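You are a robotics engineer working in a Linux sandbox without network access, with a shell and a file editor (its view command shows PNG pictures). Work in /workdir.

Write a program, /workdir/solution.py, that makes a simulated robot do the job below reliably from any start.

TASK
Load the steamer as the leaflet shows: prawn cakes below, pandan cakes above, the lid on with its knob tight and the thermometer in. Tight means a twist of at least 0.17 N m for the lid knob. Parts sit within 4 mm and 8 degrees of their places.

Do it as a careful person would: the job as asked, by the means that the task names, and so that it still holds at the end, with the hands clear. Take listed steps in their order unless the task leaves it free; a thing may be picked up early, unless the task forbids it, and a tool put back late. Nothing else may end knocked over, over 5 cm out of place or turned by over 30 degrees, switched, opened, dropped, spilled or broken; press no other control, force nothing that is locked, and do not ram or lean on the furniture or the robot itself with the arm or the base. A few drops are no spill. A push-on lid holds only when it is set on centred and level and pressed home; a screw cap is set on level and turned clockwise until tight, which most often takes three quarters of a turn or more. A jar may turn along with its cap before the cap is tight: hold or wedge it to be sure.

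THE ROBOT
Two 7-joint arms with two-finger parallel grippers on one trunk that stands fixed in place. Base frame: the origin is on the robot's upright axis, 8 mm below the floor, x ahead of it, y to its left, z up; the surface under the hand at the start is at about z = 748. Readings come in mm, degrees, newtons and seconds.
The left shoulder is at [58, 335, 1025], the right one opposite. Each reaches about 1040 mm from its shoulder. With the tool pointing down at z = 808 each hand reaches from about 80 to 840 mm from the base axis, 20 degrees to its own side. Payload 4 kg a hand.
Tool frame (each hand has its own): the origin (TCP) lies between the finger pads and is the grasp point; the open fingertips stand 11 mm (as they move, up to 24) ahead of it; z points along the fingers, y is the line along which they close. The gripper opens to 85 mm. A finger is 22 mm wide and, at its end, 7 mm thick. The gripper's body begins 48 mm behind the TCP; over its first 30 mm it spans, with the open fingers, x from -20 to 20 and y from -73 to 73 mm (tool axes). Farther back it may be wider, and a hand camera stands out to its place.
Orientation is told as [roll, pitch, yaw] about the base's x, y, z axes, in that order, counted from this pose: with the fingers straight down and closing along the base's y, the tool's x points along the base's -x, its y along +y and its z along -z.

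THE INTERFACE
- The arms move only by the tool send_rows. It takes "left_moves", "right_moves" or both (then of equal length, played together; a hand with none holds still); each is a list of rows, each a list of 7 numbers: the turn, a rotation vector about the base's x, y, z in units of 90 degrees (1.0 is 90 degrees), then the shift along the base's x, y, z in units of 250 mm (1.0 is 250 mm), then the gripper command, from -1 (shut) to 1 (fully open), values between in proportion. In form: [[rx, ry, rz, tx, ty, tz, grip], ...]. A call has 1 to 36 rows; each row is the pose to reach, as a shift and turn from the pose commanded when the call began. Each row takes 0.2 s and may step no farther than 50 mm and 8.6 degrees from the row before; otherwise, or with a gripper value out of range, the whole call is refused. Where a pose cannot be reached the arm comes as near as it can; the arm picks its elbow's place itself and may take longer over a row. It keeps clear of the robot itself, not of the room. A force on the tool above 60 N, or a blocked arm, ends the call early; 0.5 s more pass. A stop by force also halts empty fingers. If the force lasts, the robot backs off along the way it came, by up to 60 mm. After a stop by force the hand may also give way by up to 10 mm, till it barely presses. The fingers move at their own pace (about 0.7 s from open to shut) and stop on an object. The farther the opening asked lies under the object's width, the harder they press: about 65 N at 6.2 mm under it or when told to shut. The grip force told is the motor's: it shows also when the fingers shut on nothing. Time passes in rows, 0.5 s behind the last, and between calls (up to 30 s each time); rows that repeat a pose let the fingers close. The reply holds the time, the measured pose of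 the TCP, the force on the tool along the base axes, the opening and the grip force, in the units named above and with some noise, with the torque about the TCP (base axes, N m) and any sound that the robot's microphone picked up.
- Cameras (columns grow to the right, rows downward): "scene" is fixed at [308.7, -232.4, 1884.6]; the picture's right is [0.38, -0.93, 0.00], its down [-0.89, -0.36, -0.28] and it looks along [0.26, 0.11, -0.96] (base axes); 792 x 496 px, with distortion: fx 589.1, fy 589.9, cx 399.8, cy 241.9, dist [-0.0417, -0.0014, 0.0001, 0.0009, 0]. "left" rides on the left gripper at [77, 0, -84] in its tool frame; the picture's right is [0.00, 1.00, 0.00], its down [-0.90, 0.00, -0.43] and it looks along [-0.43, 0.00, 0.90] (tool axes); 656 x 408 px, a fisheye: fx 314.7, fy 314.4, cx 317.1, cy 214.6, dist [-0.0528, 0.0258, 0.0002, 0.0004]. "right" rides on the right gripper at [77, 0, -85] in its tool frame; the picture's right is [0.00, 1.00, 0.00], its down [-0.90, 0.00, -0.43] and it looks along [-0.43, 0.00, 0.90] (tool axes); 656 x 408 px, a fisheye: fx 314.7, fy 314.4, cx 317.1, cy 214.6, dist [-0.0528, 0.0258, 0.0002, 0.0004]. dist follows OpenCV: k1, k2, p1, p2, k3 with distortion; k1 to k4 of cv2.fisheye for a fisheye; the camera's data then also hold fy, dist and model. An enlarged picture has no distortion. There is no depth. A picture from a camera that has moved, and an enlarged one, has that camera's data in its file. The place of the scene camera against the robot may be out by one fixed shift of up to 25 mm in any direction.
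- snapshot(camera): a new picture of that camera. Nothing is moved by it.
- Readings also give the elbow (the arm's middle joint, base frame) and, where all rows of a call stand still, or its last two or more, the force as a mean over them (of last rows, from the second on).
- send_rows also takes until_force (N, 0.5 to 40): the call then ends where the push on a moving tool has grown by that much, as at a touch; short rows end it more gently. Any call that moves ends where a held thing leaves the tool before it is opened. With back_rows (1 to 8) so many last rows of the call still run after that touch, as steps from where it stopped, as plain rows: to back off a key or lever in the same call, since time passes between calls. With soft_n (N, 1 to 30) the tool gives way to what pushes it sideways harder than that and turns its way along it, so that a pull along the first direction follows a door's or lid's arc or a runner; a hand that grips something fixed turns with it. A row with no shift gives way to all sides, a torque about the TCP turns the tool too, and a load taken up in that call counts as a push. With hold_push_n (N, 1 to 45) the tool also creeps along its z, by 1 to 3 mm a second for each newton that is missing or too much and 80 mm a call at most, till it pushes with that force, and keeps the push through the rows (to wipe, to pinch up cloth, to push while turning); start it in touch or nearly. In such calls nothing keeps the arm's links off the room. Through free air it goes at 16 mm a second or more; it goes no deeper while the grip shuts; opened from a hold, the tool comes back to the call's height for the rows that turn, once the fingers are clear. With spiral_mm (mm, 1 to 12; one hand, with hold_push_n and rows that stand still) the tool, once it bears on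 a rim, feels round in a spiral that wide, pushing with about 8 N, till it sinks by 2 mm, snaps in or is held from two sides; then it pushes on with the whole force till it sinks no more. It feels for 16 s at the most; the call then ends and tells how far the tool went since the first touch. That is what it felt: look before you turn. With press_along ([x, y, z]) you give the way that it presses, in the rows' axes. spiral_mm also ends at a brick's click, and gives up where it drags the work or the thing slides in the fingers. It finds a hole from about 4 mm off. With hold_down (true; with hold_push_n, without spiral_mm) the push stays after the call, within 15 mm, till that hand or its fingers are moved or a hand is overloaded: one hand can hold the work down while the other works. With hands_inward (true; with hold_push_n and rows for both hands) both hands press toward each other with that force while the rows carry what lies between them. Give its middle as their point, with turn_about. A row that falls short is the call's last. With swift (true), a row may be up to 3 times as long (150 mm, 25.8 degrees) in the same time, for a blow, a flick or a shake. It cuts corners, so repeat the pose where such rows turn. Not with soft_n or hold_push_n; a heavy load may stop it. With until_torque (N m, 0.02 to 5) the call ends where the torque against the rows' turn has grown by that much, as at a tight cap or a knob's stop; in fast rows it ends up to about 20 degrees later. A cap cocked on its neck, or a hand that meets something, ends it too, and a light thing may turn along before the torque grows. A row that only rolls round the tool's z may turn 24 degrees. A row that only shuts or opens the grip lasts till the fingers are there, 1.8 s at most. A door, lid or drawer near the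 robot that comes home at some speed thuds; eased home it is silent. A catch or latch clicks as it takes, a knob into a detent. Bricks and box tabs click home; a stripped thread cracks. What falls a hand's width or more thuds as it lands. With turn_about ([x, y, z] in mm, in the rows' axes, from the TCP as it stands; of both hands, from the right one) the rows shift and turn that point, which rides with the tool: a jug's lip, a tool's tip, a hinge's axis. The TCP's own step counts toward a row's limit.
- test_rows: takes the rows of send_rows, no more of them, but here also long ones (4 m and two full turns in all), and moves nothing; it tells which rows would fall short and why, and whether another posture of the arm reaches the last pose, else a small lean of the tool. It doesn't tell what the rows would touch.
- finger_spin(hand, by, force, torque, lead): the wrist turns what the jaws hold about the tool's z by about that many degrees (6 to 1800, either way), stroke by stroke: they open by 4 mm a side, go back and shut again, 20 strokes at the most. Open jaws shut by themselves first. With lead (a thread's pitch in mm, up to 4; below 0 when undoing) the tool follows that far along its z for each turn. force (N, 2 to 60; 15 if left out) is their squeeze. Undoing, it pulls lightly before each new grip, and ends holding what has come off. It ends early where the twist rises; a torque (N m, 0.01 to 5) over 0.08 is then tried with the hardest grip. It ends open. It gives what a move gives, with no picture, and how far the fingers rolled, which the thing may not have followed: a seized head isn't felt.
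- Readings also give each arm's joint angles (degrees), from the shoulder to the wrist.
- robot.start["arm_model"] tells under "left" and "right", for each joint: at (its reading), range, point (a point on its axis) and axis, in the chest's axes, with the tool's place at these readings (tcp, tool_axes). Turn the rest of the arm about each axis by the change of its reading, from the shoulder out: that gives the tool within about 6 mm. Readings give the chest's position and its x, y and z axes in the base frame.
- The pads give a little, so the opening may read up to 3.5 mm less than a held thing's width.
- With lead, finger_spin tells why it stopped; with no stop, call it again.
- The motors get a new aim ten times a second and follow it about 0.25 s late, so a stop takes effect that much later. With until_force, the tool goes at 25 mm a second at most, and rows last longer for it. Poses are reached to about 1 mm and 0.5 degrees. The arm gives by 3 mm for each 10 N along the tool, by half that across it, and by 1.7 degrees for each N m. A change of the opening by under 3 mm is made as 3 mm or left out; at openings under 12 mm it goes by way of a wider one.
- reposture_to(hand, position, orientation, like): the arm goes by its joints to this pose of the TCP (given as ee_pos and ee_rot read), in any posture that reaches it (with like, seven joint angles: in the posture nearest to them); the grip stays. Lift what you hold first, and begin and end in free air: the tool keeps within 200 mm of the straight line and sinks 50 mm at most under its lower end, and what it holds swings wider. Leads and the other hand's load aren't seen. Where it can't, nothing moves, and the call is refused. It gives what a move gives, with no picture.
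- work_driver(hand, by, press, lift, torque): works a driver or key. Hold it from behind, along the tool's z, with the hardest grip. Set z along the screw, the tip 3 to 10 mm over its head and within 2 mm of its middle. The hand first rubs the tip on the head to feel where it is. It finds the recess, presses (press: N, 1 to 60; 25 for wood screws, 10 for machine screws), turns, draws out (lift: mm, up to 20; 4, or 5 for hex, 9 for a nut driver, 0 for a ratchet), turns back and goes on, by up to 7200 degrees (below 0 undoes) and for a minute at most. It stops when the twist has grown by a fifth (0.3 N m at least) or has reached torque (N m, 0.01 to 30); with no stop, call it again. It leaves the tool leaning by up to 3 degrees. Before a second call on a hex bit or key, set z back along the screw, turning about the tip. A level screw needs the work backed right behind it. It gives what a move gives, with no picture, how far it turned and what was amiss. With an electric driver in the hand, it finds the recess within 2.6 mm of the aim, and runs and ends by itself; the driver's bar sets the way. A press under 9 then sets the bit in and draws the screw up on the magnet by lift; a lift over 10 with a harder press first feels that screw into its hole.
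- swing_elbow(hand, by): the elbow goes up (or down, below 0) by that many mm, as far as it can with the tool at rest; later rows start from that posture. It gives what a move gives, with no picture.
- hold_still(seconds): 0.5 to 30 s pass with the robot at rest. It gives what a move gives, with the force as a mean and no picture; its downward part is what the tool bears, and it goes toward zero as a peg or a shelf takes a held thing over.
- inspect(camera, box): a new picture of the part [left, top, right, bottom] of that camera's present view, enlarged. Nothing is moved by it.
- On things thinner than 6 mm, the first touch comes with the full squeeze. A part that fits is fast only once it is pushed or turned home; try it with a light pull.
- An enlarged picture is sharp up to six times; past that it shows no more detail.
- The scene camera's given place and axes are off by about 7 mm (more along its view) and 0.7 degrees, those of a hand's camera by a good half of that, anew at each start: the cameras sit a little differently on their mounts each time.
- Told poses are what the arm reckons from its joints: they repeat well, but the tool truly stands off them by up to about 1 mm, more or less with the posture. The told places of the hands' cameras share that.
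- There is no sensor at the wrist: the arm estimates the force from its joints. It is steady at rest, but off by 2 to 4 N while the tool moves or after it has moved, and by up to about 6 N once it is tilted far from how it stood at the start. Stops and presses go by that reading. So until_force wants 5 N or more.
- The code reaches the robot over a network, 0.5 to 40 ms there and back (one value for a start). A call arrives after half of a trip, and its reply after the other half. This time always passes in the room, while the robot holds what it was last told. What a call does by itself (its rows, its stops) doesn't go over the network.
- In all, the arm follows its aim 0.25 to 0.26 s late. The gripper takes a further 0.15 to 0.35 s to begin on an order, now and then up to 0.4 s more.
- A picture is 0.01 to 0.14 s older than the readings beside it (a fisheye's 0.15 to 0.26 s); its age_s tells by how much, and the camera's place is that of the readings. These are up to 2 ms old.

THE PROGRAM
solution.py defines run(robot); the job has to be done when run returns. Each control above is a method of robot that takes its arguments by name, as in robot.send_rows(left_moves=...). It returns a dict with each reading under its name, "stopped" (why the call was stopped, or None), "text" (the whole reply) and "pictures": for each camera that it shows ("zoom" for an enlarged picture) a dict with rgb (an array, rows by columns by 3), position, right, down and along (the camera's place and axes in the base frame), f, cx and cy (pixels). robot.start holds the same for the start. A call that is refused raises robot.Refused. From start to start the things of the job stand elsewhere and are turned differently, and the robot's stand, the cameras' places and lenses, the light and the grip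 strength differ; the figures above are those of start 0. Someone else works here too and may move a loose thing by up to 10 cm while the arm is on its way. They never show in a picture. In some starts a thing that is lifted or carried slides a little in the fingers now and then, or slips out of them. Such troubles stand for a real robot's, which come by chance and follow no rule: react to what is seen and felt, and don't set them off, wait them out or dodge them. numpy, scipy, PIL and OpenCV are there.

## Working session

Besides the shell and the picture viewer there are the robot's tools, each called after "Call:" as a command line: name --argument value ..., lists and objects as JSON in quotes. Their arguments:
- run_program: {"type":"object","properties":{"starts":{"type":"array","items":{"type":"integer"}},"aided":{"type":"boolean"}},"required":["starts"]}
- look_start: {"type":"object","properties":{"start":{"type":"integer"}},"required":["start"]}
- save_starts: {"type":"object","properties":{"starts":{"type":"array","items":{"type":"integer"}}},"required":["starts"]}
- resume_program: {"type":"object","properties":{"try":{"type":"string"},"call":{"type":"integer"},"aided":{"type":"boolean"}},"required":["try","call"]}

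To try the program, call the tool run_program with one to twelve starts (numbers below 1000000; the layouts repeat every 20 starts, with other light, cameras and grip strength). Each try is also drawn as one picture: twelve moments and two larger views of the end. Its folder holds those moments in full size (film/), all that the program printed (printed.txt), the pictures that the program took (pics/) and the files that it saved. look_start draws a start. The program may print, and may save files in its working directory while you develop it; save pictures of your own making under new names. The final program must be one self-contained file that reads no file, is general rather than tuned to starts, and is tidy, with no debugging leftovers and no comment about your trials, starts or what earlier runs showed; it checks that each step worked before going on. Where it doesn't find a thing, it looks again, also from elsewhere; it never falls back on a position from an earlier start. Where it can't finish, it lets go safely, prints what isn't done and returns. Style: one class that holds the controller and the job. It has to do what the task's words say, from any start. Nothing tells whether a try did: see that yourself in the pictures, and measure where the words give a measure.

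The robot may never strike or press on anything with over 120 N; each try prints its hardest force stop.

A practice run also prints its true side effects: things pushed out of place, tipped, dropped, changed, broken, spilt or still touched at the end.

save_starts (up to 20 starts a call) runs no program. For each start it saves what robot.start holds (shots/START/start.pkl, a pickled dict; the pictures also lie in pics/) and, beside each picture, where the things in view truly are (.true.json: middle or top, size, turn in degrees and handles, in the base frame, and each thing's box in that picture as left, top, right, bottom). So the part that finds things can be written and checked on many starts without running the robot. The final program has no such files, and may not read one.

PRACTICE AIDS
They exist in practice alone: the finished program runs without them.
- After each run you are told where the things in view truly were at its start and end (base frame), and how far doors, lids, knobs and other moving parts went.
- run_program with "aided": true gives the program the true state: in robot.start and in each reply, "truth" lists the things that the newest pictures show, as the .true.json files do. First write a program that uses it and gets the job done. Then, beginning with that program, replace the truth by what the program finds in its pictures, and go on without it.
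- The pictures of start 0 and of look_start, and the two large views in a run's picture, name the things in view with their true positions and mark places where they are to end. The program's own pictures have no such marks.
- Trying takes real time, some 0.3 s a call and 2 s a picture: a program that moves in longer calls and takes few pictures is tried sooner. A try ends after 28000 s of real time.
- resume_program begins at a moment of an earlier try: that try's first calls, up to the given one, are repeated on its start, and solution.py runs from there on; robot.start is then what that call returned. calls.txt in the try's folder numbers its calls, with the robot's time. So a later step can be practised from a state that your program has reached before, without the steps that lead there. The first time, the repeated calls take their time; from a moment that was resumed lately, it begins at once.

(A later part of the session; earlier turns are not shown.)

```bash
cd /workdir && ls dev && cat dev/mk.sh && cat dev/p1.py
```

```text
base.py
cal0.py
cal0_left.npy
cal0_right.npy
cal1.py
core.py
e1.py
e2.py
e3.py
e4.py
e5.py
e6.py
e7.py
e8.py
e9.py
h.py
lg.sh
mk.sh
mont.py
ov.py
p1.py
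p2.py
p3.py
prof.py
sol.py
sub.py
t1.py
t2.py
t3.py
t4.py
t5.py
t6.py
t7.py
t8.py
u1.py
u2.py
u3.py
u4.py
u5.py
util.py
vt.py
x1.py
#!/bin/bash
# usage: mk.sh [LAST] [statefile]   or   mk.sh final
cd /workdir
cat dev/p1.py dev/p2.py dev/p3.py > dev/sol.py
if [ "$1" = final ]; then cp dev/sol.py solution.py; else
cat dev/sol.py dev/h.py > solution.py
echo "LAST=${1:-99}" >> solution.py
if [ -n "$2" ]; then echo "RESUME='$(base64 -w0 $2)'" >> solution.py; python3 -c "import pickle;print('call',pickle.load(open('$2','rb'))[0])"; fi
fi
python3 -m py_compile solution.py && wc -l dev/sol.py
"""Loads the rice cake steamer: two tiers of cakes, the lid, its knob and the thermometer.

Lengths are in mm, angles in degrees, forces in N. A pose is a pair (position, axes).
Parts are found by fitting their outlines to the edges in the hand cameras' pictures.
"""
from collections import namedtuple
from functools import partial
from itertools import count, product, takewhile

import cv2
import numpy as np
from scipy.ndimage import maximum_filter1d, uniform_filter1d
from scipy.optimize import least_squares, linear_sum_assignment
from scipy.spatial.distance import cdist
from scipy.spatial.transform import Rotation

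X, Y, Z = UPRIGHT = np.eye(3)


# ---------------------------------------------------------------- geometry

def norm(v):
    return np.linalg.norm(v, axis=-1)


def unit(v):
    return v / (norm(v)[..., None] + 1e-12)


def flat(v):
    return v * np.array([1.0, 1.0, 0.0])


def turn(vector):
    return Rotation.from_rotvec(np.array(vector, float), degrees=True).as_matrix()


def turn_of(axes):
    return Rotation.from_matrix(axes).as_rotvec(degrees=True)


def angle(a, b):
    return np.degrees(np.arccos(np.clip(unit(a) @ unit(b), -1, 1)))


def swing(a, b):
    """The rotation vector that takes direction a to direction b."""
    return unit(np.cross(a, b)) * angle(a, b)


def toward(degrees):
    a = np.radians(degrees)
    return np.stack([np.cos(a), np.sin(a), 0 * a], -1)


def bearing(v):
    return np.degrees(np.arctan2(v[1], v[0]))


def wrap(degrees, period=360):
    return (degrees + period / 2) % period - period / 2


# ---------------------------------------------------------------- the parts

# A part's frame stands at the middle of its foot; the thermometer's is in its dial, with z along the stem.
# period: the turn after which it looks the same. edges: rows of a point and its tangent.
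# grain: the pixel size at which to search for them. contour: gives the edges that depend on the eye's place.
# bulk: cylinders (x, y, top, radius) for the hands to keep clear of.
Shape = namedtuple("Shape", "radius height period edges grain bulk grip contour", defaults=[None, None])
# Where the fingertips take a part (height, distance from its axis), and the openings to come, hold and let go with.
Grip = namedtuple("Grip", "height out wide firm loose")
Found = namedtuple("Found", "shape at axes score")


def ring(radius, z, points, middle=0 * Z):
    a = np.arange(points) * 360 / points
    return np.hstack([middle + radius * toward(a) + Z * z, toward(a + 90)])


def line(a, b, points):
    return np.hstack([np.linspace(a, b, points), np.tile(unit(np.subtract(b, a)), (points, 1))])


def belly(eye, radius, z, bend, points):
    """The outline of a rounded underside: a tube of radius bend that runs round a ring."""
    rows = ring(radius, z, points)
    out, away = unit(flat(rows[:, :3])), eye - rows[:, :3]
    sight = (away * out).sum(1) + 1j * away[:, 2]
    slope = np.angle(sight) - np.arccos(np.minimum(bend / abs(sight), 1))
    rows[:, :3] += bend * (out * np.cos(slope)[:, None] + Z * np.sin(slope)[:, None])
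    return rows[slope < -0.1]


def cup_contour(eye):
    cake = ring(21.1, 20, 24)
    at_rim = cake[:, :3] + (eye - cake[:, :3]) * 6 / (eye[2] - 20)
    return np.vstack([belly(eye, 12.4, 14.2, 11.1, 60), cake[norm(flat(at_rim)) < 20.5]])


def gauge_contour(eye):
    dial, stem, side = (17, -5, 6), (2, 6, 33), unit(np.cross(Z, eye))
    rows = np.vstack([ring(1.3, -6, 12), ring(16, -6, 36), ring(17, -5, 36), ring(17, 6, 36)]
                     + [line(s * r * side + Z * low, s * r * side + Z * high, (high - low) // 2)
                        for r, low, high in (dial, stem) for s in (1, -1)])
    way = rows[:, None, :3] + unit(eye - rows[:, None, :3]) * np.geomspace(1, 50, 16)[:, None]
    inside = [(norm(way[..., :2]) < r - 0.1) & (way[..., 2] > low) & (way[..., 2] < high) for r, low, high in (dial, stem)]
    return rows[~np.any(inside, axis=(0, 2)) & (abs(rows[:, 3:] @ unit(eye)) < 0.96)]


HOLES = 53 * toward(54 + 72 * np.arange(5))
VENTS = [r * toward(a + 72 * k) for k in range(5)
         for r, a in ((20, 0), (20, 36), (40, 18), (52, 18), (64, 18), (76, 13.42), (76, 22.58))]
HANDLE = np.vstack([line([-14, y, 53], [14, y, 53], 8) for y in (116.3, 125.3)]
                   + [line([s * x, 103, 53], [s * (x - 1.1), 113, 53], 8) for x in (20.7, 29.7) for s in (1, -1)])
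BOARD = np.array([[0, 210, 0], [0, -210, 0], [134, -210, 265], [134, 210, 265]], float)
GROMMET = np.array([56.0, 0, 35])
LEVELS = np.array([0, 68, 106, 144])
NESTING, CUP_SEAT, KNOB_SEAT = 8, 7.5, 44.5

POT = Shape(97, 76, 180, np.vstack([ring(92.9, 76, 50), ring(95.1, 76, 50), HANDLE, HANDLE * [1, -1, 1, 1, -1, 1]]), 0.8,
            [(0, 0, 76, 97), (0, 100, 58, 30), (0, -100, 58, 30)])
TIER = Shape(97, 46, 72, np.vstack([ring(92.9, 46, 50), ring(95.1, 46, 50)] + [ring(17, 12.5, 24, hole) for hole in HOLES]
                                   + [ring(1.8, 12.5, 4, vent) for vent in VENTS]), 0.8,
             [(0, 0, 46, 97)] + [(*point, 1) for point in ring(94, 46, 60)[:, :3]], Grip(24, 94, 25, 0, 20))
CUP = Shape(24, 26, 12, np.vstack([ring(23.35, 26, 60), ring(21.75, 26, 48)]), 0.3,
            [(0, 0, 26, 24)], Grip(14.5, 0, 62, 45, 54), cup_contour)
LID = Shape(96, 52, 360, np.vstack([ring(95.6, 9, 50), ring(89.4, 9, 50), ring(9.9, 40, 24), ring(7.9, 0, 24, GROMMET)]), 0.8,
            [(0, 0, 10, 96), (0, 0, 22, 80), (0, 0, 52, 10), (*GROMMET, 8)], Grip(25.5, 0, 45, 0, 40))
KNOBBED_LID = LID._replace(edges=np.vstack([LID.edges[LID.edges[:, 2] < 40], ring(15.9, 66, 36)]), bulk=LID.bulk + [(0, 0, 69, 18)])
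KNOB = Shape(18, 24, 12, ring(15.9, 24, 60), 0.3, [(0, 0, 24, 18)], Grip(9, 0, 50, 0, 48),
             partial(belly, radius=16.8, z=12.2, bend=0, points=28))
GAUGE = Shape(17, 36, 12, np.zeros((0, 6)), 0.45, [(0, 0, 0, 17)], Grip(0, 0, 52, 28, 48), gauge_contour)
LEAFLET = Shape(210, 265, 360, np.vstack([line(BOARD[k - 1], BOARD[k], 30) for k in range(4)]), 3,
                [(x, y, min(2 * x, 265), 14) for x in range(10, 200, 20) for y in range(-200, 201, 20)])

SLIDE, SLIDE_TURN, SHIFT, SHIFT_TILT, FREE = [0, 1], [0, 1, 5], [0, 1, 2], [0, 1, 2, 3, 4], [0, 1, 2, 3, 4, 5]


# ---------------------------------------------------------------- pictures

def fisheye_stretch(pic, off_axis):
    return 1 + sum(k * off_axis ** (2 * i + 2) for i, k in enumerate(pic["dist"]))


def project(pic, points):
    """Pixels of points, as complex numbers: column + i row."""
    d = points - pic["position"]
    side, depth = d @ pic["right"] + 1j * (d @ pic["down"]), d @ pic["along"]
    if pic.get("model") == "fisheye":
        off_axis = np.arctan2(abs(side), depth)
        side = side / (abs(side) + 1e-9) * off_axis * fisheye_stretch(pic, off_axis)
    else:
        side = side / np.maximum(depth, 1)
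    return pic["cx"] + pic["f"] * side.real + 1j * (pic["cy"] + pic.get("fy", pic["f"]) * side.imag)


def ray(pic, pixel):
    side = (pixel.real - pic["cx"]) / pic["f"] + 1j * (pixel.imag - pic["cy"]) / pic.get("fy", pic["f"])
    if pic.get("model") == "fisheye":
        off_axis = abs(side)
        for _ in range(6):
            off_axis = abs(side) / fisheye_stretch(pic, off_axis)
        side *= np.tan(off_axis) / (abs(side) + 1e-9)
    return unit(pic["along"] + side.real * pic["right"] + side.imag * pic["down"])


def sample(image, pixels):
    pixels = np.atleast_2d(pixels)
    return cv2.remap(image, np.float32(pixels.real), np.float32(pixels.imag), cv2.INTER_LINEAR)


def in_sight(pic, points):
    """Whether points lie in the picture and are not behind the fingers of the hand that took it."""
    pixels = project(pic, points)
    rows, columns = pic["rgb"].shape[:2]
    seen = (abs(pixels.real - columns / 2) < columns / 2 - 4) & (abs(pixels.imag - rows / 2) < rows / 2 - 4)
    seen &= unit(points - pic["position"]) @ pic["along"] > 0.53
    tcp, axes, opening = pic["hand"]
    eye, local = (pic["position"] - tcp) @ axes, (points - tcp) @ axes
    for x in (11, 0, -11):
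        share = (eye[0] - x) / np.maximum(eye[0] - local[..., 0], 1)
        y, z = (eye[k] + share * (local[..., k] - eye[k]) for k in (1, 2))
        finger = (abs(abs(y) - opening / 2 - 7) < 8.5) & (z < fingertip(opening) + 2)
        seen &= (share > 1) | ~(finger | (z < -8) & (abs(y) > opening / 2 + z + 8))
    return seen


def fingertip(opening):
    return np.interp(opening, [0, 34, 48, 70, 85], [24, 22.5, 20.5, 16, 11])


def edge_field(rgb):
    """Squared step in log brightness at each pixel, with twice the direction across the edge as its phase."""
    light = cv2.GaussianBlur(np.log(np.float32(rgb) + 12), (0, 0), 0.9)
    slope = cv2.Sobel(light, -1, 1, 0) + 1j * cv2.Sobel(light, -1, 0, 1)
    return (slope * slope).mean(2) / 6


def edges_at(pic, shrink):
    if shrink not in pic:
        pic[shrink] = edge_field(cv2.resize(pic["rgb"], None, fx=1 / shrink, fy=1 / shrink, interpolation=cv2.INTER_AREA))
    return pic[shrink]


def shrink_for(pic, at, grain):
    """By how much to shrink the picture for pixels of about that many mm."""
    return max(1, round(grain * pic["f"] / norm(at - pic["position"])))


def outline(pic, shape, at, axes):
    """The visible edge points of a part, their pixels, and the directions across the edges."""
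    rows = np.vstack([shape.edges, shape.contour((pic["position"] - at) @ axes)]) if shape.contour else shape.edges
    points, tangents = at + rows[:, :3] @ axes.T, rows[:, 3:] @ axes.T
    seen = in_sight(pic, points)
    pixels = project(pic, points[seen])
    along = project(pic, points[seen] + 0.1 * tangents[seen]) - pixels
    return points[seen], pixels, 1j * along / (abs(along) + 1e-12), len(points)


def search(pic, shape, poses, span, plane=Z):
    """For each pose, the place within span of it, in the given plane, where the outline matches best."""
    shrink = shrink_for(pic, poses[0][0], shape.grain)
    reach = int(span * pic["f"] / norm(poses[0][0] - pic["position"]) / shrink) + 1
    field = edges_at(pic, shrink)
    field = np.pad(field / (abs(field) + 0.015), reach + 1)
    windows = np.lib.stride_tricks.sliding_window_view(field, (2 * reach + 1,) * 2)
    results = []
    for at, axes in poses:
        points, pixels, across, total = outline(pic, shape, at, axes)
        if len(points) > 8:
            small = (pixels + 0.5 + 0.5j) / shrink
            votes = np.tensordot(np.conj(across) ** 2, windows[small.imag.astype(int) + 1, small.real.astype(int) + 1], 1).real
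            row, column = np.unravel_index(votes.argmax(), votes.shape)
            middle = points.mean(0)
            sight = ray(pic, project(pic, middle) + shrink * (column - reach + 1j * (row - reach)))
            moved = pic["position"] + sight * ((middle - pic["position"]) @ plane) / (sight @ plane)
            results.append(Found(shape, at + moved - middle, axes, votes.max() / max(len(points), total / 2)))
    return sorted(results, key=lambda f: -f.score)


def edges_across(pic, pixels, across, shrink):
    """The edge field at these pixels, turned so that an edge of the expected direction is real and positive."""
    field, spots = edges_at(pic, shrink), (pixels + 0.5 + 0.5j) / shrink - 0.5 - 0.5j
    return (sample(field.real, spots) + 1j * sample(field.imag, spots)) * np.conj(across) ** 2


def nearest_edges(pic, pixels, across, shrink):
    """How far across each outline point the likeliest edge lies, in pixels, and how clear it is (0 to 1)."""
    steps = np.arange(-4, 4.1, 0.5)
    values = edges_across(pic, pixels[:, None] + across[:, None] * steps, across[:, None], shrink)
    strength = np.sqrt(np.maximum(2 * values.real - abs(values), 0))
    before, here, after = strength[:, :-4], strength[:, 2:-2], strength[:, 4:]
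    peak = (here >= strength[:, 1:-3]) & (here >= strength[:, 3:-1])
    clear = peak * here / (here + 0.06)
    best = (clear * np.exp(-steps[2:-2] ** 2 / 12)).argmax(1)
    before, here, after, clear = (v[np.arange(len(best)), best] for v in (before, here, after, clear))
    between = np.clip((after - before) / (4 * here - 2 * before - 2 * after + 1e-6), -0.5, 0.5)
    return shrink * (steps[2:-2][best] + between), clear


def agreement(pic, shape, at, axes):
    """How well a part's outline agrees with the picture's edges: near 1 when it is there, near 0 when not."""
    _, pixels, across, total = outline(pic, shape, at, axes)
    if len(pixels) < 8:
        return 0
    values = edges_across(pic, pixels, across, shrink_for(pic, at, shape.grain / 2))
    return (values.real / (abs(values) + 0.005)).sum() / max(len(pixels), total / 2)


def refine(pics, shape, at, axes, free, frame=UPRIGHT):
    """Moves a part's outline onto the edges; free lists which of the frame's three shifts and three turns may change."""
    for grain in shape.grain / np.repeat([1, 2, 4], 4):
        matrix, pull = 0.02 * np.eye(len(free)), np.zeros(len(free))
        for pic in pics:
            points, pixels, across, _ = outline(pic, shape, at, axes)
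            if len(points) < 8:
                continue
            shrink, size = shrink_for(pic, at, grain), norm(at - pic["position"]) / pic["f"]
            gap, clear = nearest_edges(pic, pixels, across, shrink)
            nudges = [frame[:, k] if k < 3 else np.radians(np.cross(frame[:, k - 3], points - at)) for k in free]
            slopes = size * np.array([((project(pic, points + n) - pixels) / across).real for n in nudges])
            weighted = slopes * clear / (1 + (gap / shrink / 1.5) ** 4)
            matrix, pull = matrix + weighted @ slopes.T, pull + weighted @ gap * size
        step = np.zeros(6)
        step[free] = np.linalg.solve(matrix, pull)
        at, axes = at + frame @ step[:3], turn(frame @ step[3:]) @ axes
    return Found(shape, at, axes, np.mean([agreement(pic, shape, at, axes) for pic in pics]))


def fit(pic, shape, poses, span, free, frame=UPRIGHT, tries=1):
    """The best fit of a part near any of these poses."""
    fits = [refine([pic], shape, f.at, f.axes, free, frame) for f in search(pic, shape, poses, span, frame[:, 2])[:tries]]
    return max(fits, key=lambda f: f.score, default=Found(shape, *poses[0], 0))


def plan_view(pic, z, grain):
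    """The picture laid onto the level z, the point under each of its pixels, and which of them are seen."""
    steps = np.arange(-1.3, 1.3, grain / (pic["position"][2] - z)) * (pic["position"][2] - z)
    points = flat(pic["position"]) + Z * z + X * steps[None, :, None] + Y * steps[:, None, None]
    return sample(pic["rgb"], project(pic, points)), points, in_sight(pic, points)


def peaks(votes, points, apart, least):
    top = (votes == cv2.dilate(votes, np.ones((int(apart),) * 2))) & (votes > least)
    return points[top][np.argsort(-votes[top])]


def circles(pic, radius, z, least):
    """Middles of level circles of that radius at that height, the clearest first."""
    grain = 1.2 if radius < 50 else 2.5
    view, points, seen = plan_view(pic, z, grain)
    field = edge_field(view) * seen
    field /= abs(field) + 0.03
    steps = np.arange(-int(radius / grain) - 3, int(radius / grain) + 4)
    spokes = steps[None, :] + 1j * steps[:, None]
    mask = np.exp(-(abs(spokes) - radius / grain) ** 2 + 2j * np.angle(spokes))
    mask /= abs(mask).sum()
    votes = cv2.filter2D(field.real, -1, mask.real) + cv2.filter2D(field.imag, -1, mask.imag)
    return peaks(votes, points, radius / grain, least)
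```

```bash
cd /workdir && cat dev/p2.py
```

```text
# ---------------------------------------------------------------- finding the parts

def colour(pic, points):
    return np.log(sample(pic["rgb"], project(pic, points))[0] + 8.0)


def ring_colours(pic, part, *rings):
    return colour(pic, part.at + np.vstack([ring(r, z, 24) for r, z in rings])[:, :3] @ part.axes.T)


def flavour_of(pic, cup):
    """Both kinds have a topping that is redder than the cake; a pandan cake is green."""
    cake = ring_colours(pic, cup, (15, 20.5), (18, 22))
    topping = ring_colours(pic, cup, (4, 23), (7, 23), (8.5, 23)).mean(0) - np.median(cake, 0)
    if topping @ [1, -1, 0] > 0.08:
        return "pandan" if np.percentile(cake @ [-1, 2, -1], 80) - topping @ [0, 1, -1] > 0.27 else "prawn"


def locate(pic, shape, at, span, free):
    """A part that rests near this place, however it is turned."""
    if shape is GAUGE:
        lying = [(at + Z * z, turn(Z * a) @ turn(Y * tilt)) for z, tilt in ((17, 90), (17.8, 118)) for a in range(0, 360, 8)]
        return fit(pic, shape, [(at + Z * 6, UPRIGHT), (at + Z * 40, turn(Y * 180))] + lying, span, SLIDE_TURN, tries=6)
    if shape is KNOB:
        knob = fit(pic, shape, [(at, UPRIGHT)], span, SLIDE)
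        top, around = (np.median(ring_colours(pic, knob, rim), 0) for rim in ((10, 24), (35, 0)))
        return knob._replace(score=knob.score * (top[0] < around[0] - 0.15 and top[0] - top[2] < 0.5))
    heights = range(-24, 25, 3) if free is FREE else [0]
    if shape is LID or shape is KNOBBED_LID:
        lid = fit(pic, shape, [(at + Z * z, UPRIGHT) for z in heights], span, free[:-1], tries=3)
        red = uniform_filter1d(colour(pic, lid.at + ring(56, 34, 360)[:, :3]) @ [1, -1, 0], 15, mode="wrap")
        lid = refine([pic], shape, lid.at, turn(Z * red.argmax()), free)
        return lid._replace(score=lid.score * (red.max() - np.median(red) > 0.3))
    return fit(pic, shape, [(at + Z * z, turn(Z * a)) for z in heights for a in range(0, shape.period, 3)], span, free, tries=3)


def in_fingers(pic, part):
    """A held part as the picture shows it. It counts as slid only where that fits clearly better."""
    tcp, axes, _ = pic["hand"]
    pads, free = tcp + 14 * axes[:, 2], SHIFT_TILT if part.shape.radius > 50 else [0, 1, 2, 4]
    fits = []
    for tilts, slides, span in (([0], (0, -1.5, 1.5), 2.5), (range(-15, 16, 3), range(-6, 10, 3), 8)):
        poses = [(pads + pivot @ (part.at - pads) + slide * axes[:, 2], pivot @ part.axes)
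                 for pivot in turn(np.outer(tilts, axes[:, 1])) for slide in slides]
        fits.append(fit(pic, part.shape, poses, span, free, axes, tries=6))
    return max(fits, key=lambda f: f.score - 0.008 * (angle(f.axes[:, 2], part.axes[:, 2]) + norm(f.at - part.at)))


def cup_near(pic, at, span):
    """A cup that lies near this place, however it is tilted."""
    tilts = [UPRIGHT] + [turn(tilt * toward(a)) for tilt in range(5, 41, 5) for a in np.arange(0, 360, 300 / tilt)]
    poses = [(at + Z * (17 + z) - 17 * axes[:, 2], axes) for axes in tilts for z in (0, 3)]
    fits = [fit(pic, CUP, some, span, SHIFT_TILT, tries=8) for some in (poses[:1], poses)]
    return max(fits, key=lambda f: f.score - 0.004 * angle(f.axes[:, 2], Z))


def clutter_in(pic, z):
    """Points at which the picture shows something on the table, and the middles of small things."""
    view, points, seen = plan_view(pic, z + 15, 1.5)
    field = edge_field(view) * cv2.erode(np.uint8(seen), np.ones((7, 7)))
    strong = cv2.blur(np.float32(abs(field) > 0.06), (4, 4))[::4, ::4] > 0.2
    field /= abs(field) + 0.06
    total, real, imaginary = (cv2.GaussianBlur(v, (0, 0), 9) for v in (abs(field), field.real, field.imag))
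    return points[::4, ::4][strong], peaks(total - np.hypot(real, imaginary), points, 35, 0.07)


def candidates(pic, shape, z):
    """Places on the table at which the picture may show this part."""
    if shape is GAUGE:
        return clutter_in(pic, z)[1] - Z * 15
    radius, _, rim = shape.edges[0, :3]
    return circles(pic, radius + 0.7, z + rim, 0.3)[:4 if radius > 50 else 40] - Z * rim


def leaflets_in(pics, pot):
    """The leaflets that stand at the back of the table."""
    fits = []
    for pic in pics:
        poses = [(np.array([pot[0] + x, pic["position"][1] + y, pot[2]]), turn(Z * a))
                 for x, y, a in product((180, 270), range(-420, 421, 70), range(-8, 9, 2))]
        fits += [refine(pics, LEAFLET, f.at, f.axes, SLIDE_TURN) for f in search(pic, LEAFLET, poses, 70)[:6]]
    kept = []
    for found in sorted(fits, key=lambda f: -f.score):
        if found.score * len(pics) > 0.8 and all(norm(found.at - other.at) > 600 for other in kept):
            kept.append(found)
    return kept


def camera_at(pic, at, axes):
    return {**pic, "position": at, "right": axes[:, 0], "down": axes[:, 1], "along": axes[:, 2]}


def remounted(pic, error):
    """The picture with its camera shifted and turned in its own axes."""
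    axes = np.column_stack([pic["right"], pic["down"], pic["along"]])
    return camera_at(pic, pic["position"] + axes @ error[:3], axes @ turn(error[3:6]))


def mount_errors(series):
    """From each camera's views of a tier: how the cameras sit, the table's height, and the misfit that is left."""
    def holes(at, axes):
        return at + (HOLES + Z * 12.5) @ axes.T

    def misfit(x):
        errors = []
        for views, own in zip(series, x[1:].reshape(-1, 9)):
            true = holes([own[6], own[7], x[0]], turn(Z * own[8]))
            errors.append(own[:6] * np.repeat([0.3 / 4, 0.3 / 0.4], 3))
            for pic, tier in views:
                gaps = project(remounted(pic, own), true) - project(pic, holes(tier.at, tier.axes))
                errors.append(np.r_[gaps.real, gaps.imag] * norm(tier.at - pic["position"]) / pic["f"])
        return np.concatenate(errors)

    tiers = [views[0][1] for views in series]
    guess = [[0] * 6 + [*tier.at[:2], bearing(tier.axes[:, 0])] for tier in tiers]
    best = least_squares(misfit, np.r_[tiers[0].at[2], np.ravel(guess)])
    return best.x[1:].reshape(-1, 9)[:, :6], best.x[0], best.fun.std()


# ---------------------------------------------------------------- the arms

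SIDE = {"left": 1, "right": -1}
OTHER = {"left": "right", "right": "left"}
SHOULDER = {hand: np.array([58.0, 335 * side, 1025]) for hand, side in SIDE.items()}
EYE, EYE_AXES = np.array([77.0, 0, -84]), turn(Y * -25.5) @ turn(Z * 90)
HOME_JOINTS = [0, 20, 0, 85, 0, 75, 0]
VANTAGES = {"left": [(620, 220), (440, 280), (460, 60)],
            "right": [(640, -240), (720, -520), (460, -500), (440, -220)]}


def tool(heading, lean=0.0):
    """Tool axes with the camera on the heading's side and the wrist leaning away from that side."""
    return turn(Z * heading) @ turn(Y * -lean) @ np.diag([1.0, -1.0, -1.0])


def coordinates(at, axes, near):
    """A tool pose as position, swing from straight down, and the heading that is nearest to the given one."""
    lean = swing(-Z, axes[:, 2])
    return np.r_[at, lean, near + wrap(bearing(turn(-lean) @ axes[:, 0]) - near)]


def pose_at(stop):
    return stop[:3].copy(), turn(stop[3:6]) @ tool(stop[6])


def steps(a, b, shift, twist):
    change = b - a
    rows = max(norm(change[:3]) / shift, (norm(change[3:6]) + abs(change[6])) / twist, 1)
    return list(np.linspace(a, b, int(np.ceil(rows)) + 1)[1:])


def wrist_of(hand, at, axes):
    return at - 310 * axes[:, 2] - SHOULDER[hand]


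def overreach(hand, at, axes):
    """The level shift by which a pose lies beyond the arm's reach."""
    wrist = wrist_of(hand, at, axes)
    return unit(flat(wrist)) * max(0, norm(flat(wrist)) - np.sqrt(720 ** 2 - wrist[2] ** 2))


def excess(value, limit, scale):
    return (max(value - limit, 0) / scale) ** 2


def strain(hand, at, axes):
    """How awkward a pose is for the arm with its elbow up; about 100 at the end of its reach or of a joint."""
    wrist = wrist_of(hand, at, axes)
    reach = norm(wrist)
    fold = np.degrees(np.arccos(min(reach / 820, 1)))
    forearm = turn(unit(np.cross(Z, wrist)) * fold) @ unit(wrist)
    bend, roll = angle(forearm, axes[:, 2]), abs(bearing(forearm @ axes))
    return (excess(reach, 690, 3) + excess(300, reach, 5) + excess(fold + 8, angle(Z, wrist), 2.5)
            + excess(bend, 102, 1.5) + excess(25, bend, 2.5) + excess(roll, 0, 60) + excess(roll, 125, 4))


def hand_points(opening):
    """Points on the hand in tool axes, each with the room that it needs; those on the fingers need none."""
    tip, half = fingertip(opening), opening / 2
    rows = [(x, half + y, tip - z, 0) for x in (-11, 0, 11) for y, z in ((0, 0), (7, 0), (14, 8))]
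    rows += [(x, y, z, 4) for x in (-16, 16) for y, z in ((half + 24, tip - 45), (66, -55), (66, -100))]
    rows += [(97, 15, -91, 6), (70, 15, -75, 6), (-55, 25, -90, 6), (85, 50, -145, 10), (105, 45, -200, 10)]
    rows += [(x, -y, z, room) for x, y, z, room in rows]
    return np.array(rows + [(0, 0, -150, 50), (0, 0, -230, 58), (0, 0, -310, 70)])


def gaps_to(points, cylinders):
    return np.maximum(cdist(points[:, :2], cylinders[:, :2]) - cylinders[:, 3], points[:, 2:3] - cylinders[:, 2])


def grip_pose(shape, at, heading, lean=0, side=1):
    """The tool pose that holds an upright part at this place."""
    axes = tool(heading, lean)
    pads = at + side * shape.grip.out * axes[:, 1] + Z * (shape.grip.height + 8 + 9 * abs(axes[2, 0]))
    return pads - (fingertip(shape.grip.loose - 10) - 8) * axes[:, 2], axes
```

```bash
cd /workdir && sed -n 1,330p dev/p3.py
```

```text
class SteamerLoader:
    """Controls the two arms and loads the steamer. A setback raises RuntimeError, and the step is tried again."""

    def __init__(self, robot):
        self.robot, self.readings = robot, robot.start
        self.aim = {hand: self.reckon(hand) for hand in SIDE}
        self.opening = {hand: 85 for hand in SIDE}
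        self.mount = {hand: np.zeros(6) for hand in SIDE}
        self.tier_views = {}
        self.table = 740.0                        # rough until the cameras have measured it
        self.parts = {}                           # by name; a held part keeps the place it was taken from
        self.held = {}                            # by hand: the part's name, place and axes in the tool's frame
        self.numbers = count(1)
        self.clutter = np.zeros((0, 3))
        self.free_spots = [np.array([550.0, 350, 0])]  # no furniture stands to the right of these
        self.top = "pot"                          # the steamer's uppermost part
        self.offset = np.zeros(3)                 # of that part from the pot's axis
        self.yaw = -90.0                          # where the lid's grommet is to point
        self.lid_place = None

    # ------------------------------------------------------------ moving

    def read(self, hand, name):
        return np.array(self.readings[f"{hand}_{name}"], float)

    def pose(self, hand):
        axes = Rotation.from_euler("xyz", self.read(hand, "ee_rot"), degrees=True).as_matrix() @ tool(180)
        return self.read(hand, "ee_pos"), axes

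    def reckon(self, hand):
        """The hand's coordinates, with the heading wound as far as its wrist is."""
        at, axes = self.pose(hand)
        return coordinates(at, axes, bearing(at - SHOULDER[hand]) - SIDE[hand] * self.read(hand, "joint angles")[6])

    def play(self, hand, stops, shift=45, twist=8.4, **limits):
        """Goes through the stops. Returns whether one of the limits ended the move early."""
        way = [row for a, b in zip([self.aim[hand], *stops], stops) for row in steps(a, b, shift, twist)]
        while way:
            start, start_axes = pose_at(self.aim[hand])
            rows = ([*turn_of(axes @ start_axes.T) / 90, *(at - start) / 250, self.opening[hand] / 42.5 - 1]
                    for at, axes in map(pose_at, way[:36]))
            rows = np.array(list(takewhile(lambda row: norm(row[:3]) < 1.9, rows)))
            self.readings = self.robot.send_rows(**{f"{hand}_moves": rows.tolist()}, **limits)
            self.aim[hand], way = way[len(rows) - 1], way[len(rows):]
            stopped = self.readings["stopped"]
            if stopped or "out of reach" in self.readings["text"]:
                self.aim[hand] = coordinates(*self.pose(hand), self.aim[hand][6])
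            if hand in self.held and not self.grips(hand):
                raise RuntimeError(f"the {self.part_with(hand)} slipped out of the {hand} hand")
            if stopped and not limits:
                raise RuntimeError(stopped)
            if stopped:
                return True
        return False

    def move(self, hand, at=None, axes=None, by=0, pause=0, **options):
        """Moves straight to a pose or by a shift, and stays there for some rows."""
        now, now_axes = pose_at(self.aim[hand])
        goal = coordinates((now if at is None else at) + by, now_axes if axes is None else axes, self.aim[hand][6])
        return self.play(hand, [goal] * (1 + pause), **options)

    def set_opening(self, hand, opening):
        self.opening[hand] = opening
        self.move(hand)

    def grips(self, hand):
        return self.read(hand, "opening") > self.opening[hand] + 0.8

    def travel(self, hand, at, axes, opening=None):
        """Goes to a pose in free air, rising no higher than it takes to clear what stands on the way."""
        goal = coordinates(at - overreach(hand, at, axes), axes, bearing(at - SHOULDER[hand]))
        way = np.array([self.aim[hand], *steps(self.aim[hand], goal, 30, 8)])
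        self.opening[hand] = opening or self.opening[hand]
        body, cylinders = hand_points(self.opening[hand]), self.obstacles()
        if hand in self.held:
            name, offset, turned = self.held[hand]
            shape = self.parts[name].shape
            load = offset + np.vstack([ring(shape.radius, 0, 20)[:, :3], Z * shape.height]) @ turned.T
            body = np.vstack([body, np.pad(load, [(0, 0), (0, 1)])])
            if shape is not GAUGE:
                way[:, 3:6] = turn(np.outer(way[:, 6] - goal[6], Z)) @ goal[3:6]
        for stop in way:
            stop[:3] -= overreach(hand, *pose_at(stop))
            points = stop[:3] + body[:, :3] @ pose_at(stop)[1].T
            aside = Y * min(0, (self.room_on_left(points) - body[:, 3]).min())
            near = cdist((points + aside)[:, :2], cylinders[:, :2]) < cylinders[:, 3] + body[:, 3:] + 14
            tops = np.where(near, cylinders[:, 2], 0).max(1, initial=self.table + 44)
            stop[:3] += aside + Z * max(0, (tops + body[:, 3] + 14 - points[:, 2]).max())
        heights = maximum_filter1d(way[:, 2], 3)
        way[:, 2] = np.minimum(np.maximum.accumulate(heights), np.maximum.accumulate(heights[::-1])[::-1])
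        way[:, :3] -= [overreach(hand, *pose_at(stop)) for stop in way]
        self.play(hand, [*way, goal, goal])
        reached = coordinates(*self.pose(hand), goal[6])
        if norm(reached - goal) > 1.6:
            self.aim[hand] = reached
            self.play(hand, [goal, goal])

    def park(self, hand):
        """Takes the hand out of the other one's way, and brings the arm back to its usual posture."""
        middle = self.parts["pot"].at[1] if "pot" in self.parts else 0
        at = np.array([520, middle + SIDE[hand] * 410, self.table + 240])
        at[1] += min(0, self.room_on_left(at[None])[0] - 95)
        if norm(self.aim[hand][:3] - at) > 30:
            self.travel(hand, at, tool(0))
            self.unwind(hand)

    def unwind(self, hand):
        joints = self.read(hand, "joint angles")
        if joints[1] < 0 or abs(joints[[2, 4]]).max() > 75:
            at, axes = pose_at(self.aim[hand])
            self.travel(hand, np.array([520, SIDE[hand] * min(abs(at[1]), 300), 1110]), axes)
            self.readings = self.robot.reposture_to(hand=hand, position=self.read(hand, "ee_pos").tolist(),
                                                    orientation=[0, 0, 180], like=HOME_JOINTS)
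            self.aim[hand] = self.reckon(hand)
            self.travel(hand, at, tool(0))

    # ------------------------------------------------------------ choosing poses

    def obstacles(self, least=0):
        """Cylinders (x, y, top, radius) around the known parts of at least that radius."""
        rows = [(0, 0, 0, 0)]
        for name, part in self.parts.items():
            if part.shape.radius >= least and all(name != load[0] for load in self.held.values()):
                bulk = np.array(part.shape.bulk)
                rows.append(np.column_stack([part.at + bulk[:, :3] @ part.axes.T, bulk[:, 3]]))
        return np.vstack(rows)

    def room_on_left(self, points):
        """Furniture may stand right beside the table, so the hands go no farther left than the job's things."""
        spots = np.array(self.free_spots)
        return (spots[:, 1] - 0.15 * abs(points[:, :1] - spots[:, 0])).max(1) - points[:, 1]

    def easiest(self, hand, poses, opening=85, penalties=0):
        """The pose that suits the arm best and leaves the hand most room, and its cost."""
        body, cylinders, costs = hand_points(opening), self.obstacles(), []
        cylinders = cylinders[norm(cylinders[:, :2] - poses[0][0][:2]) < 400]
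        clutter = self.clutter[norm(self.clutter - poses[0][0]) < 170]
        clutter = np.pad(flat(clutter) + Z * (self.table + 44), [(0, 0), (0, 1)])
        finger = body[:, 3] == 0
        for at, axes in poses:
            points = at + body[:, :3] @ axes.T
            gaps = gaps_to(points, cylinders)
            gaps[np.ix_(finger, norm(cylinders[:, :2] - points[finger, :2].mean(0)) < cylinders[:, 3])] = 99
            gaps = np.minimum(gaps.min(1, initial=99), self.room_on_left(points))
            gaps = np.minimum(gaps, points[:, 2] - self.table + 99 * finger) - body[:, 3]
            unknown = gaps_to(points, clutter).min(1, initial=99) - body[:, 3]
            costs.append(strain(hand, at, axes) + sum(excess(10, gaps[group].min(), 1) + excess(10, unknown[group].min(), 1.4)
                                                      for group in (finger, ~finger)))
        costs = np.add(costs, penalties)
        return poses[costs.argmin()], costs.min()

    # ------------------------------------------------------------ looking

    def picture(self, hand, at=None, radius=0):
        """The hand camera's whole view, or the enlarged surroundings of a point."""
        tcp, axes = self.pose(hand)
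        if at is None:
            pic = self.robot.snapshot(camera=hand)["pictures"][hand]
        else:
            view = remounted(camera_at(self.robot.start["pictures"][hand], tcp + axes @ EYE, axes @ EYE_AXES), self.mount[hand])
            middle, half = project(view, at), view["f"] * radius / norm(at - view["position"])
            corners = np.clip(np.add([middle.real, middle.imag], [[-half], [half]]), 0, view["rgb"].shape[1::-1])
            pic = self.robot.inspect(camera=hand, box=corners.astype(int).ravel().tolist())["pictures"]["zoom"]
        opening = self.read(hand, "opening") + 5 * (hand in self.held)
        return remounted({**pic, "hand": (tcp, axes, opening)}, self.mount[hand])

    def look_down(self, hand, at, distance, headings=range(-90, 91, 30), leans=range(-5, 46, 10)):
        """Aims the camera at a point, from straight above if the arm can."""
        ahead, options = bearing(at - SHOULDER[hand]), list(product(headings, leans))
        poses = [(at - axes @ (EYE + distance * EYE_AXES[:, 2]), axes) for axes in (tool(ahead + a, b) for a, b in options)]
        self.park(OTHER[hand])
        self.travel(hand, *self.easiest(hand, poses, penalties=[((lean - 25) / 6) ** 2 for _, lean in options])[0], 85)

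    def sweep(self, hand, rounds, first=()):
        """Pictures of the hand's side of the table; each round looks from other places."""
        spots = [(spot, 0) for spot in first]
        for (x, y), spot in product([(0, 0), (80, 70), (-50, -70)][:rounds], VANTAGES[hand]):
            spots.append((np.add(spot, [x, SIDE[hand] * y]), -y / 2))
        for spot, heading in spots:
            self.look_down(hand, np.array([*spot[:2], self.table]), 390, [heading, heading - 45])
            yield self.picture(hand)

    def hidden(self, pic, points, margin, least):
        """Whether the lines of sight to these points pass near a known part of at least that radius."""
        cylinders, eye = self.obstacles(least), pic["position"]
        slopes = (points - eye) / (points[:, 2:] - eye[2])
        return np.any([gaps_to(eye + slopes * (self.table + z - eye[2]), cylinders).min(1) < margin
                       for z in (0, 20, 40, 70, 100, 140, 180, 220, 260) if self.table + z < eye[2]], axis=0)

    def remember(self, name, part):
        self.parts[name] = part
        self.free_spots.append(part.at + Y * (part.shape.radius + 36))
        if name == self.top and name != "pot":
            self.parts["pot"] = self.parts["pot"]._replace(at=flat(part.at - self.offset) + Z * self.table)
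        return part

    def note_cakes(self, pic):
        middles = circles(pic, 23.3, self.table + 26, 0.5)
        for middle in middles[~self.hidden(pic, middles, 3, 50)][:20]:
            cup = fit(pic, CUP, [(middle - Z * 26, UPRIGHT)], 3, SLIDE)
            plain = angle(Z, pic["position"] - middle) < 47 and in_sight(pic, middle + ring(20, 0, 12)[:, :3]).all()
            if plain and cup.score > 0.55 and flavour_of(pic, cup):
                known = [name for name, part in self.parts.items() if part.shape is CUP and norm(part.at - cup.at) < 40]
                self.remember(known[0] if known else f"{flavour_of(pic, cup)} cake {next(self.numbers)}", cup)

    def note_clutter(self, pic):
        def plain(points):
            return (unit(pic["position"] - points) @ Z > 0.84) & in_sight(pic, points)

        points = clutter_in(pic, self.table)[0]
        points = points[plain(points)]
        self.clutter = np.vstack([self.clutter[~plain(self.clutter)], points[~self.hidden(pic, points, 9, 0)]])

    def look_closely(self, hand, shape, at):
        """Measures a part from above, if it is there. One that rests flat gets the height of its level."""
        small = shape.radius < 50
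        levels = self.table + LEVELS
        level = levels[abs(levels - at[2]).argmin()] if self.on_steamer(at) else self.table
        at = flat(at) + Z * level
        self.look_down(hand, at + Z * shape.height / 2, 230 if small else 260)
        part = locate(self.picture(hand, at + Z * shape.height / 2, 60 if small else 145), shape, at, 25, SLIDE_TURN if shape is POT else FREE)
        if not small and abs(part.at[2] - level) < 4 and angle(part.axes[:, 2], Z) < 1.5:
            part = part._replace(at=flat(part.at) + Z * level, axes=turn(Z * bearing(part.axes[:, 0])))
        return part if part.score > 0.45 and (small or abs(part.at[2] - level) < 30) else None

    def examine(self, hand, name, shape):
        """Measures a part where it was last seen, or else searches the table for it."""
        last = self.parts.get(name)
        part = last and self.look_closely(hand, shape, last.at)
        if part:
            return self.remember(name, part)
        if name == self.top != "pot":
            raise RuntimeError(f"the {name} is not to be seen on the steamer")
        self.parts.pop(name, None)
        for pic in self.sweep(hand, 3, [last.at] if last else []):
            places = candidates(pic, shape, self.table)
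            guesses = [locate(pic, shape, at, 22, SLIDE_TURN) for at in places[~self.hidden(pic, places, 3, 0)][:12]]
            for guess in sorted(guesses, key=lambda f: -f.score)[:3]:
                mine = shape is not TIER or SIDE[hand] * guess.at[1] > -30
                part = mine and guess.score > 0.3 and self.look_closely(hand, shape, flat(guess.at) + Z * self.table)
                if part:
                    return self.remember(name, part)
        raise RuntimeError(f"the {name} is nowhere to be seen")

    def on_steamer(self, at):
        return "pot" in self.parts and norm(flat(at - self.parts["pot"].at)) < POT.radius

    # ------------------------------------------------------------ handling

    def in_hand(self, hand):
        (at, axes), (name, offset, turned) = self.pose(hand), self.held[hand]
        return self.parts[name]._replace(at=at + axes @ offset, axes=axes @ turned)

    def hold(self, hand, name, part):
        at, axes = self.pose(hand)
        self.held[hand] = name, (part.at - at) @ axes, axes.T @ part.axes

    def part_with(self, hand):
        part, name = self.in_hand(hand), self.held.pop(hand)[0]
        self.parts[name] = part
        return name

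    def holding(self, hand, at, axes):
        """The tool pose that brings the held part to this pose."""
        _, offset, turned = self.held[hand]
        return at - axes @ turned.T @ offset, axes @ turned.T

    def close_on(self, hand, name, part):
        self.set_opening(hand, part.shape.grip.firm)
        if not self.grips(hand) or self.read(hand, "opening") > part.shape.grip.loose - 4:
            self.set_opening(hand, part.shape.grip.wide)
            raise RuntimeError(f"the fingers did not close on the {name}")
        self.hold(hand, name, part)

    def grasp(self, hand, name, at, axes):
        """Takes a part with the tool at this pose, after a last look from just above it."""
        part = self.parts[name]
        self.park(OTHER[hand])
        self.travel(hand, at - 48 * axes[:, 2], axes, part.shape.grip.loose if self.on_steamer(part.at) else part.shape.grip.wide)
        pic = self.picture(hand, part.at, 50) if part.shape.radius < 20 else self.picture(hand)
        seen = fit(pic, part.shape, [(part.at, part.axes)], 8, SLIDE_TURN)
        if seen.score < 0.4:
            raise RuntimeError(f"the {name} is not where it was")
        at = at + seen.at - part.at
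        if self.move(hand, at - 30 * axes[:, 2], until_force=8) or self.move(hand, at, until_force=8):
            self.move(hand, by=-30 * axes[:, 2])
            raise RuntimeError(f"the fingers met something at the {name}")
        self.parts[name] = seen
        self.close_on(hand, name, seen)
        self.move(hand, by=Z * 24, shift=8)

    def regard(self, hand):
        """Measures how the part sits in the fingers, in which it may have slid."""
        part, (tcp, axes) = self.in_hand(hand), self.pose(hand)
        pic = self.picture(hand, tcp + 14 * axes[:, 2], 40) if part.shape.radius < 50 else self.picture(hand)
        seen = in_fingers(pic, part)
        if seen.score < 0.3:
            raise RuntimeError(f"the {self.held[hand][0]} does not sit in the fingers as it should")
        self.hold(hand, self.held[hand][0], seen)

    def seat(self, hand, at, axes, depth):
        """Lowers the held part by touch; where it does not sink into its place, tries again just beside."""
        tcp, turned = self.holding(hand, at, axes)
        for aside in [0 * Z, *1.5 * toward(np.arange(0, 360, 60))]:
            if self.move(hand, tcp + aside + Z * (depth + 4), turned, until_force=10):
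                break
            self.move(hand, tcp + aside - Z * 2, shift=2.5, until_force=6)
            if self.pose(hand)[0][2] - tcp[2] < depth * 0.55:
                return
            self.move(hand, by=Z * 4)
        self.move(hand, by=Z * 20)
        raise RuntimeError(f"the {self.held[hand][0]} does not go into its place")

    def release(self, hand):
        self.set_opening(hand, self.parts[self.part_with(hand)].shape.grip.loose)
        self.move(hand, by=Z * 36, shift=12, pause=1)

    def put_back(self, hand):
        """Sets the held part down where it was taken from."""
        part, turned = self.parts[self.held[hand][0]], self.in_hand(hand).axes
        axes = turn(swing(turned[:, 2], part.axes[:, 2])) @ turned
        poses = [self.holding(hand, part.at + Z * 30, turn(part.axes[:, 2] * a) @ axes) for a in range(0, 360, 12)]
        self.travel(hand, *self.easiest(hand, poses, part.shape.grip.loose)[0])
        self.move(hand, by=Z * -34, shift=3, until_force=6)
        self.release(hand)

    def carry(self, hand, name, place, by):
        """Takes an upright part and seats it at the place, turned by that angle or one that comes to the same."""
```

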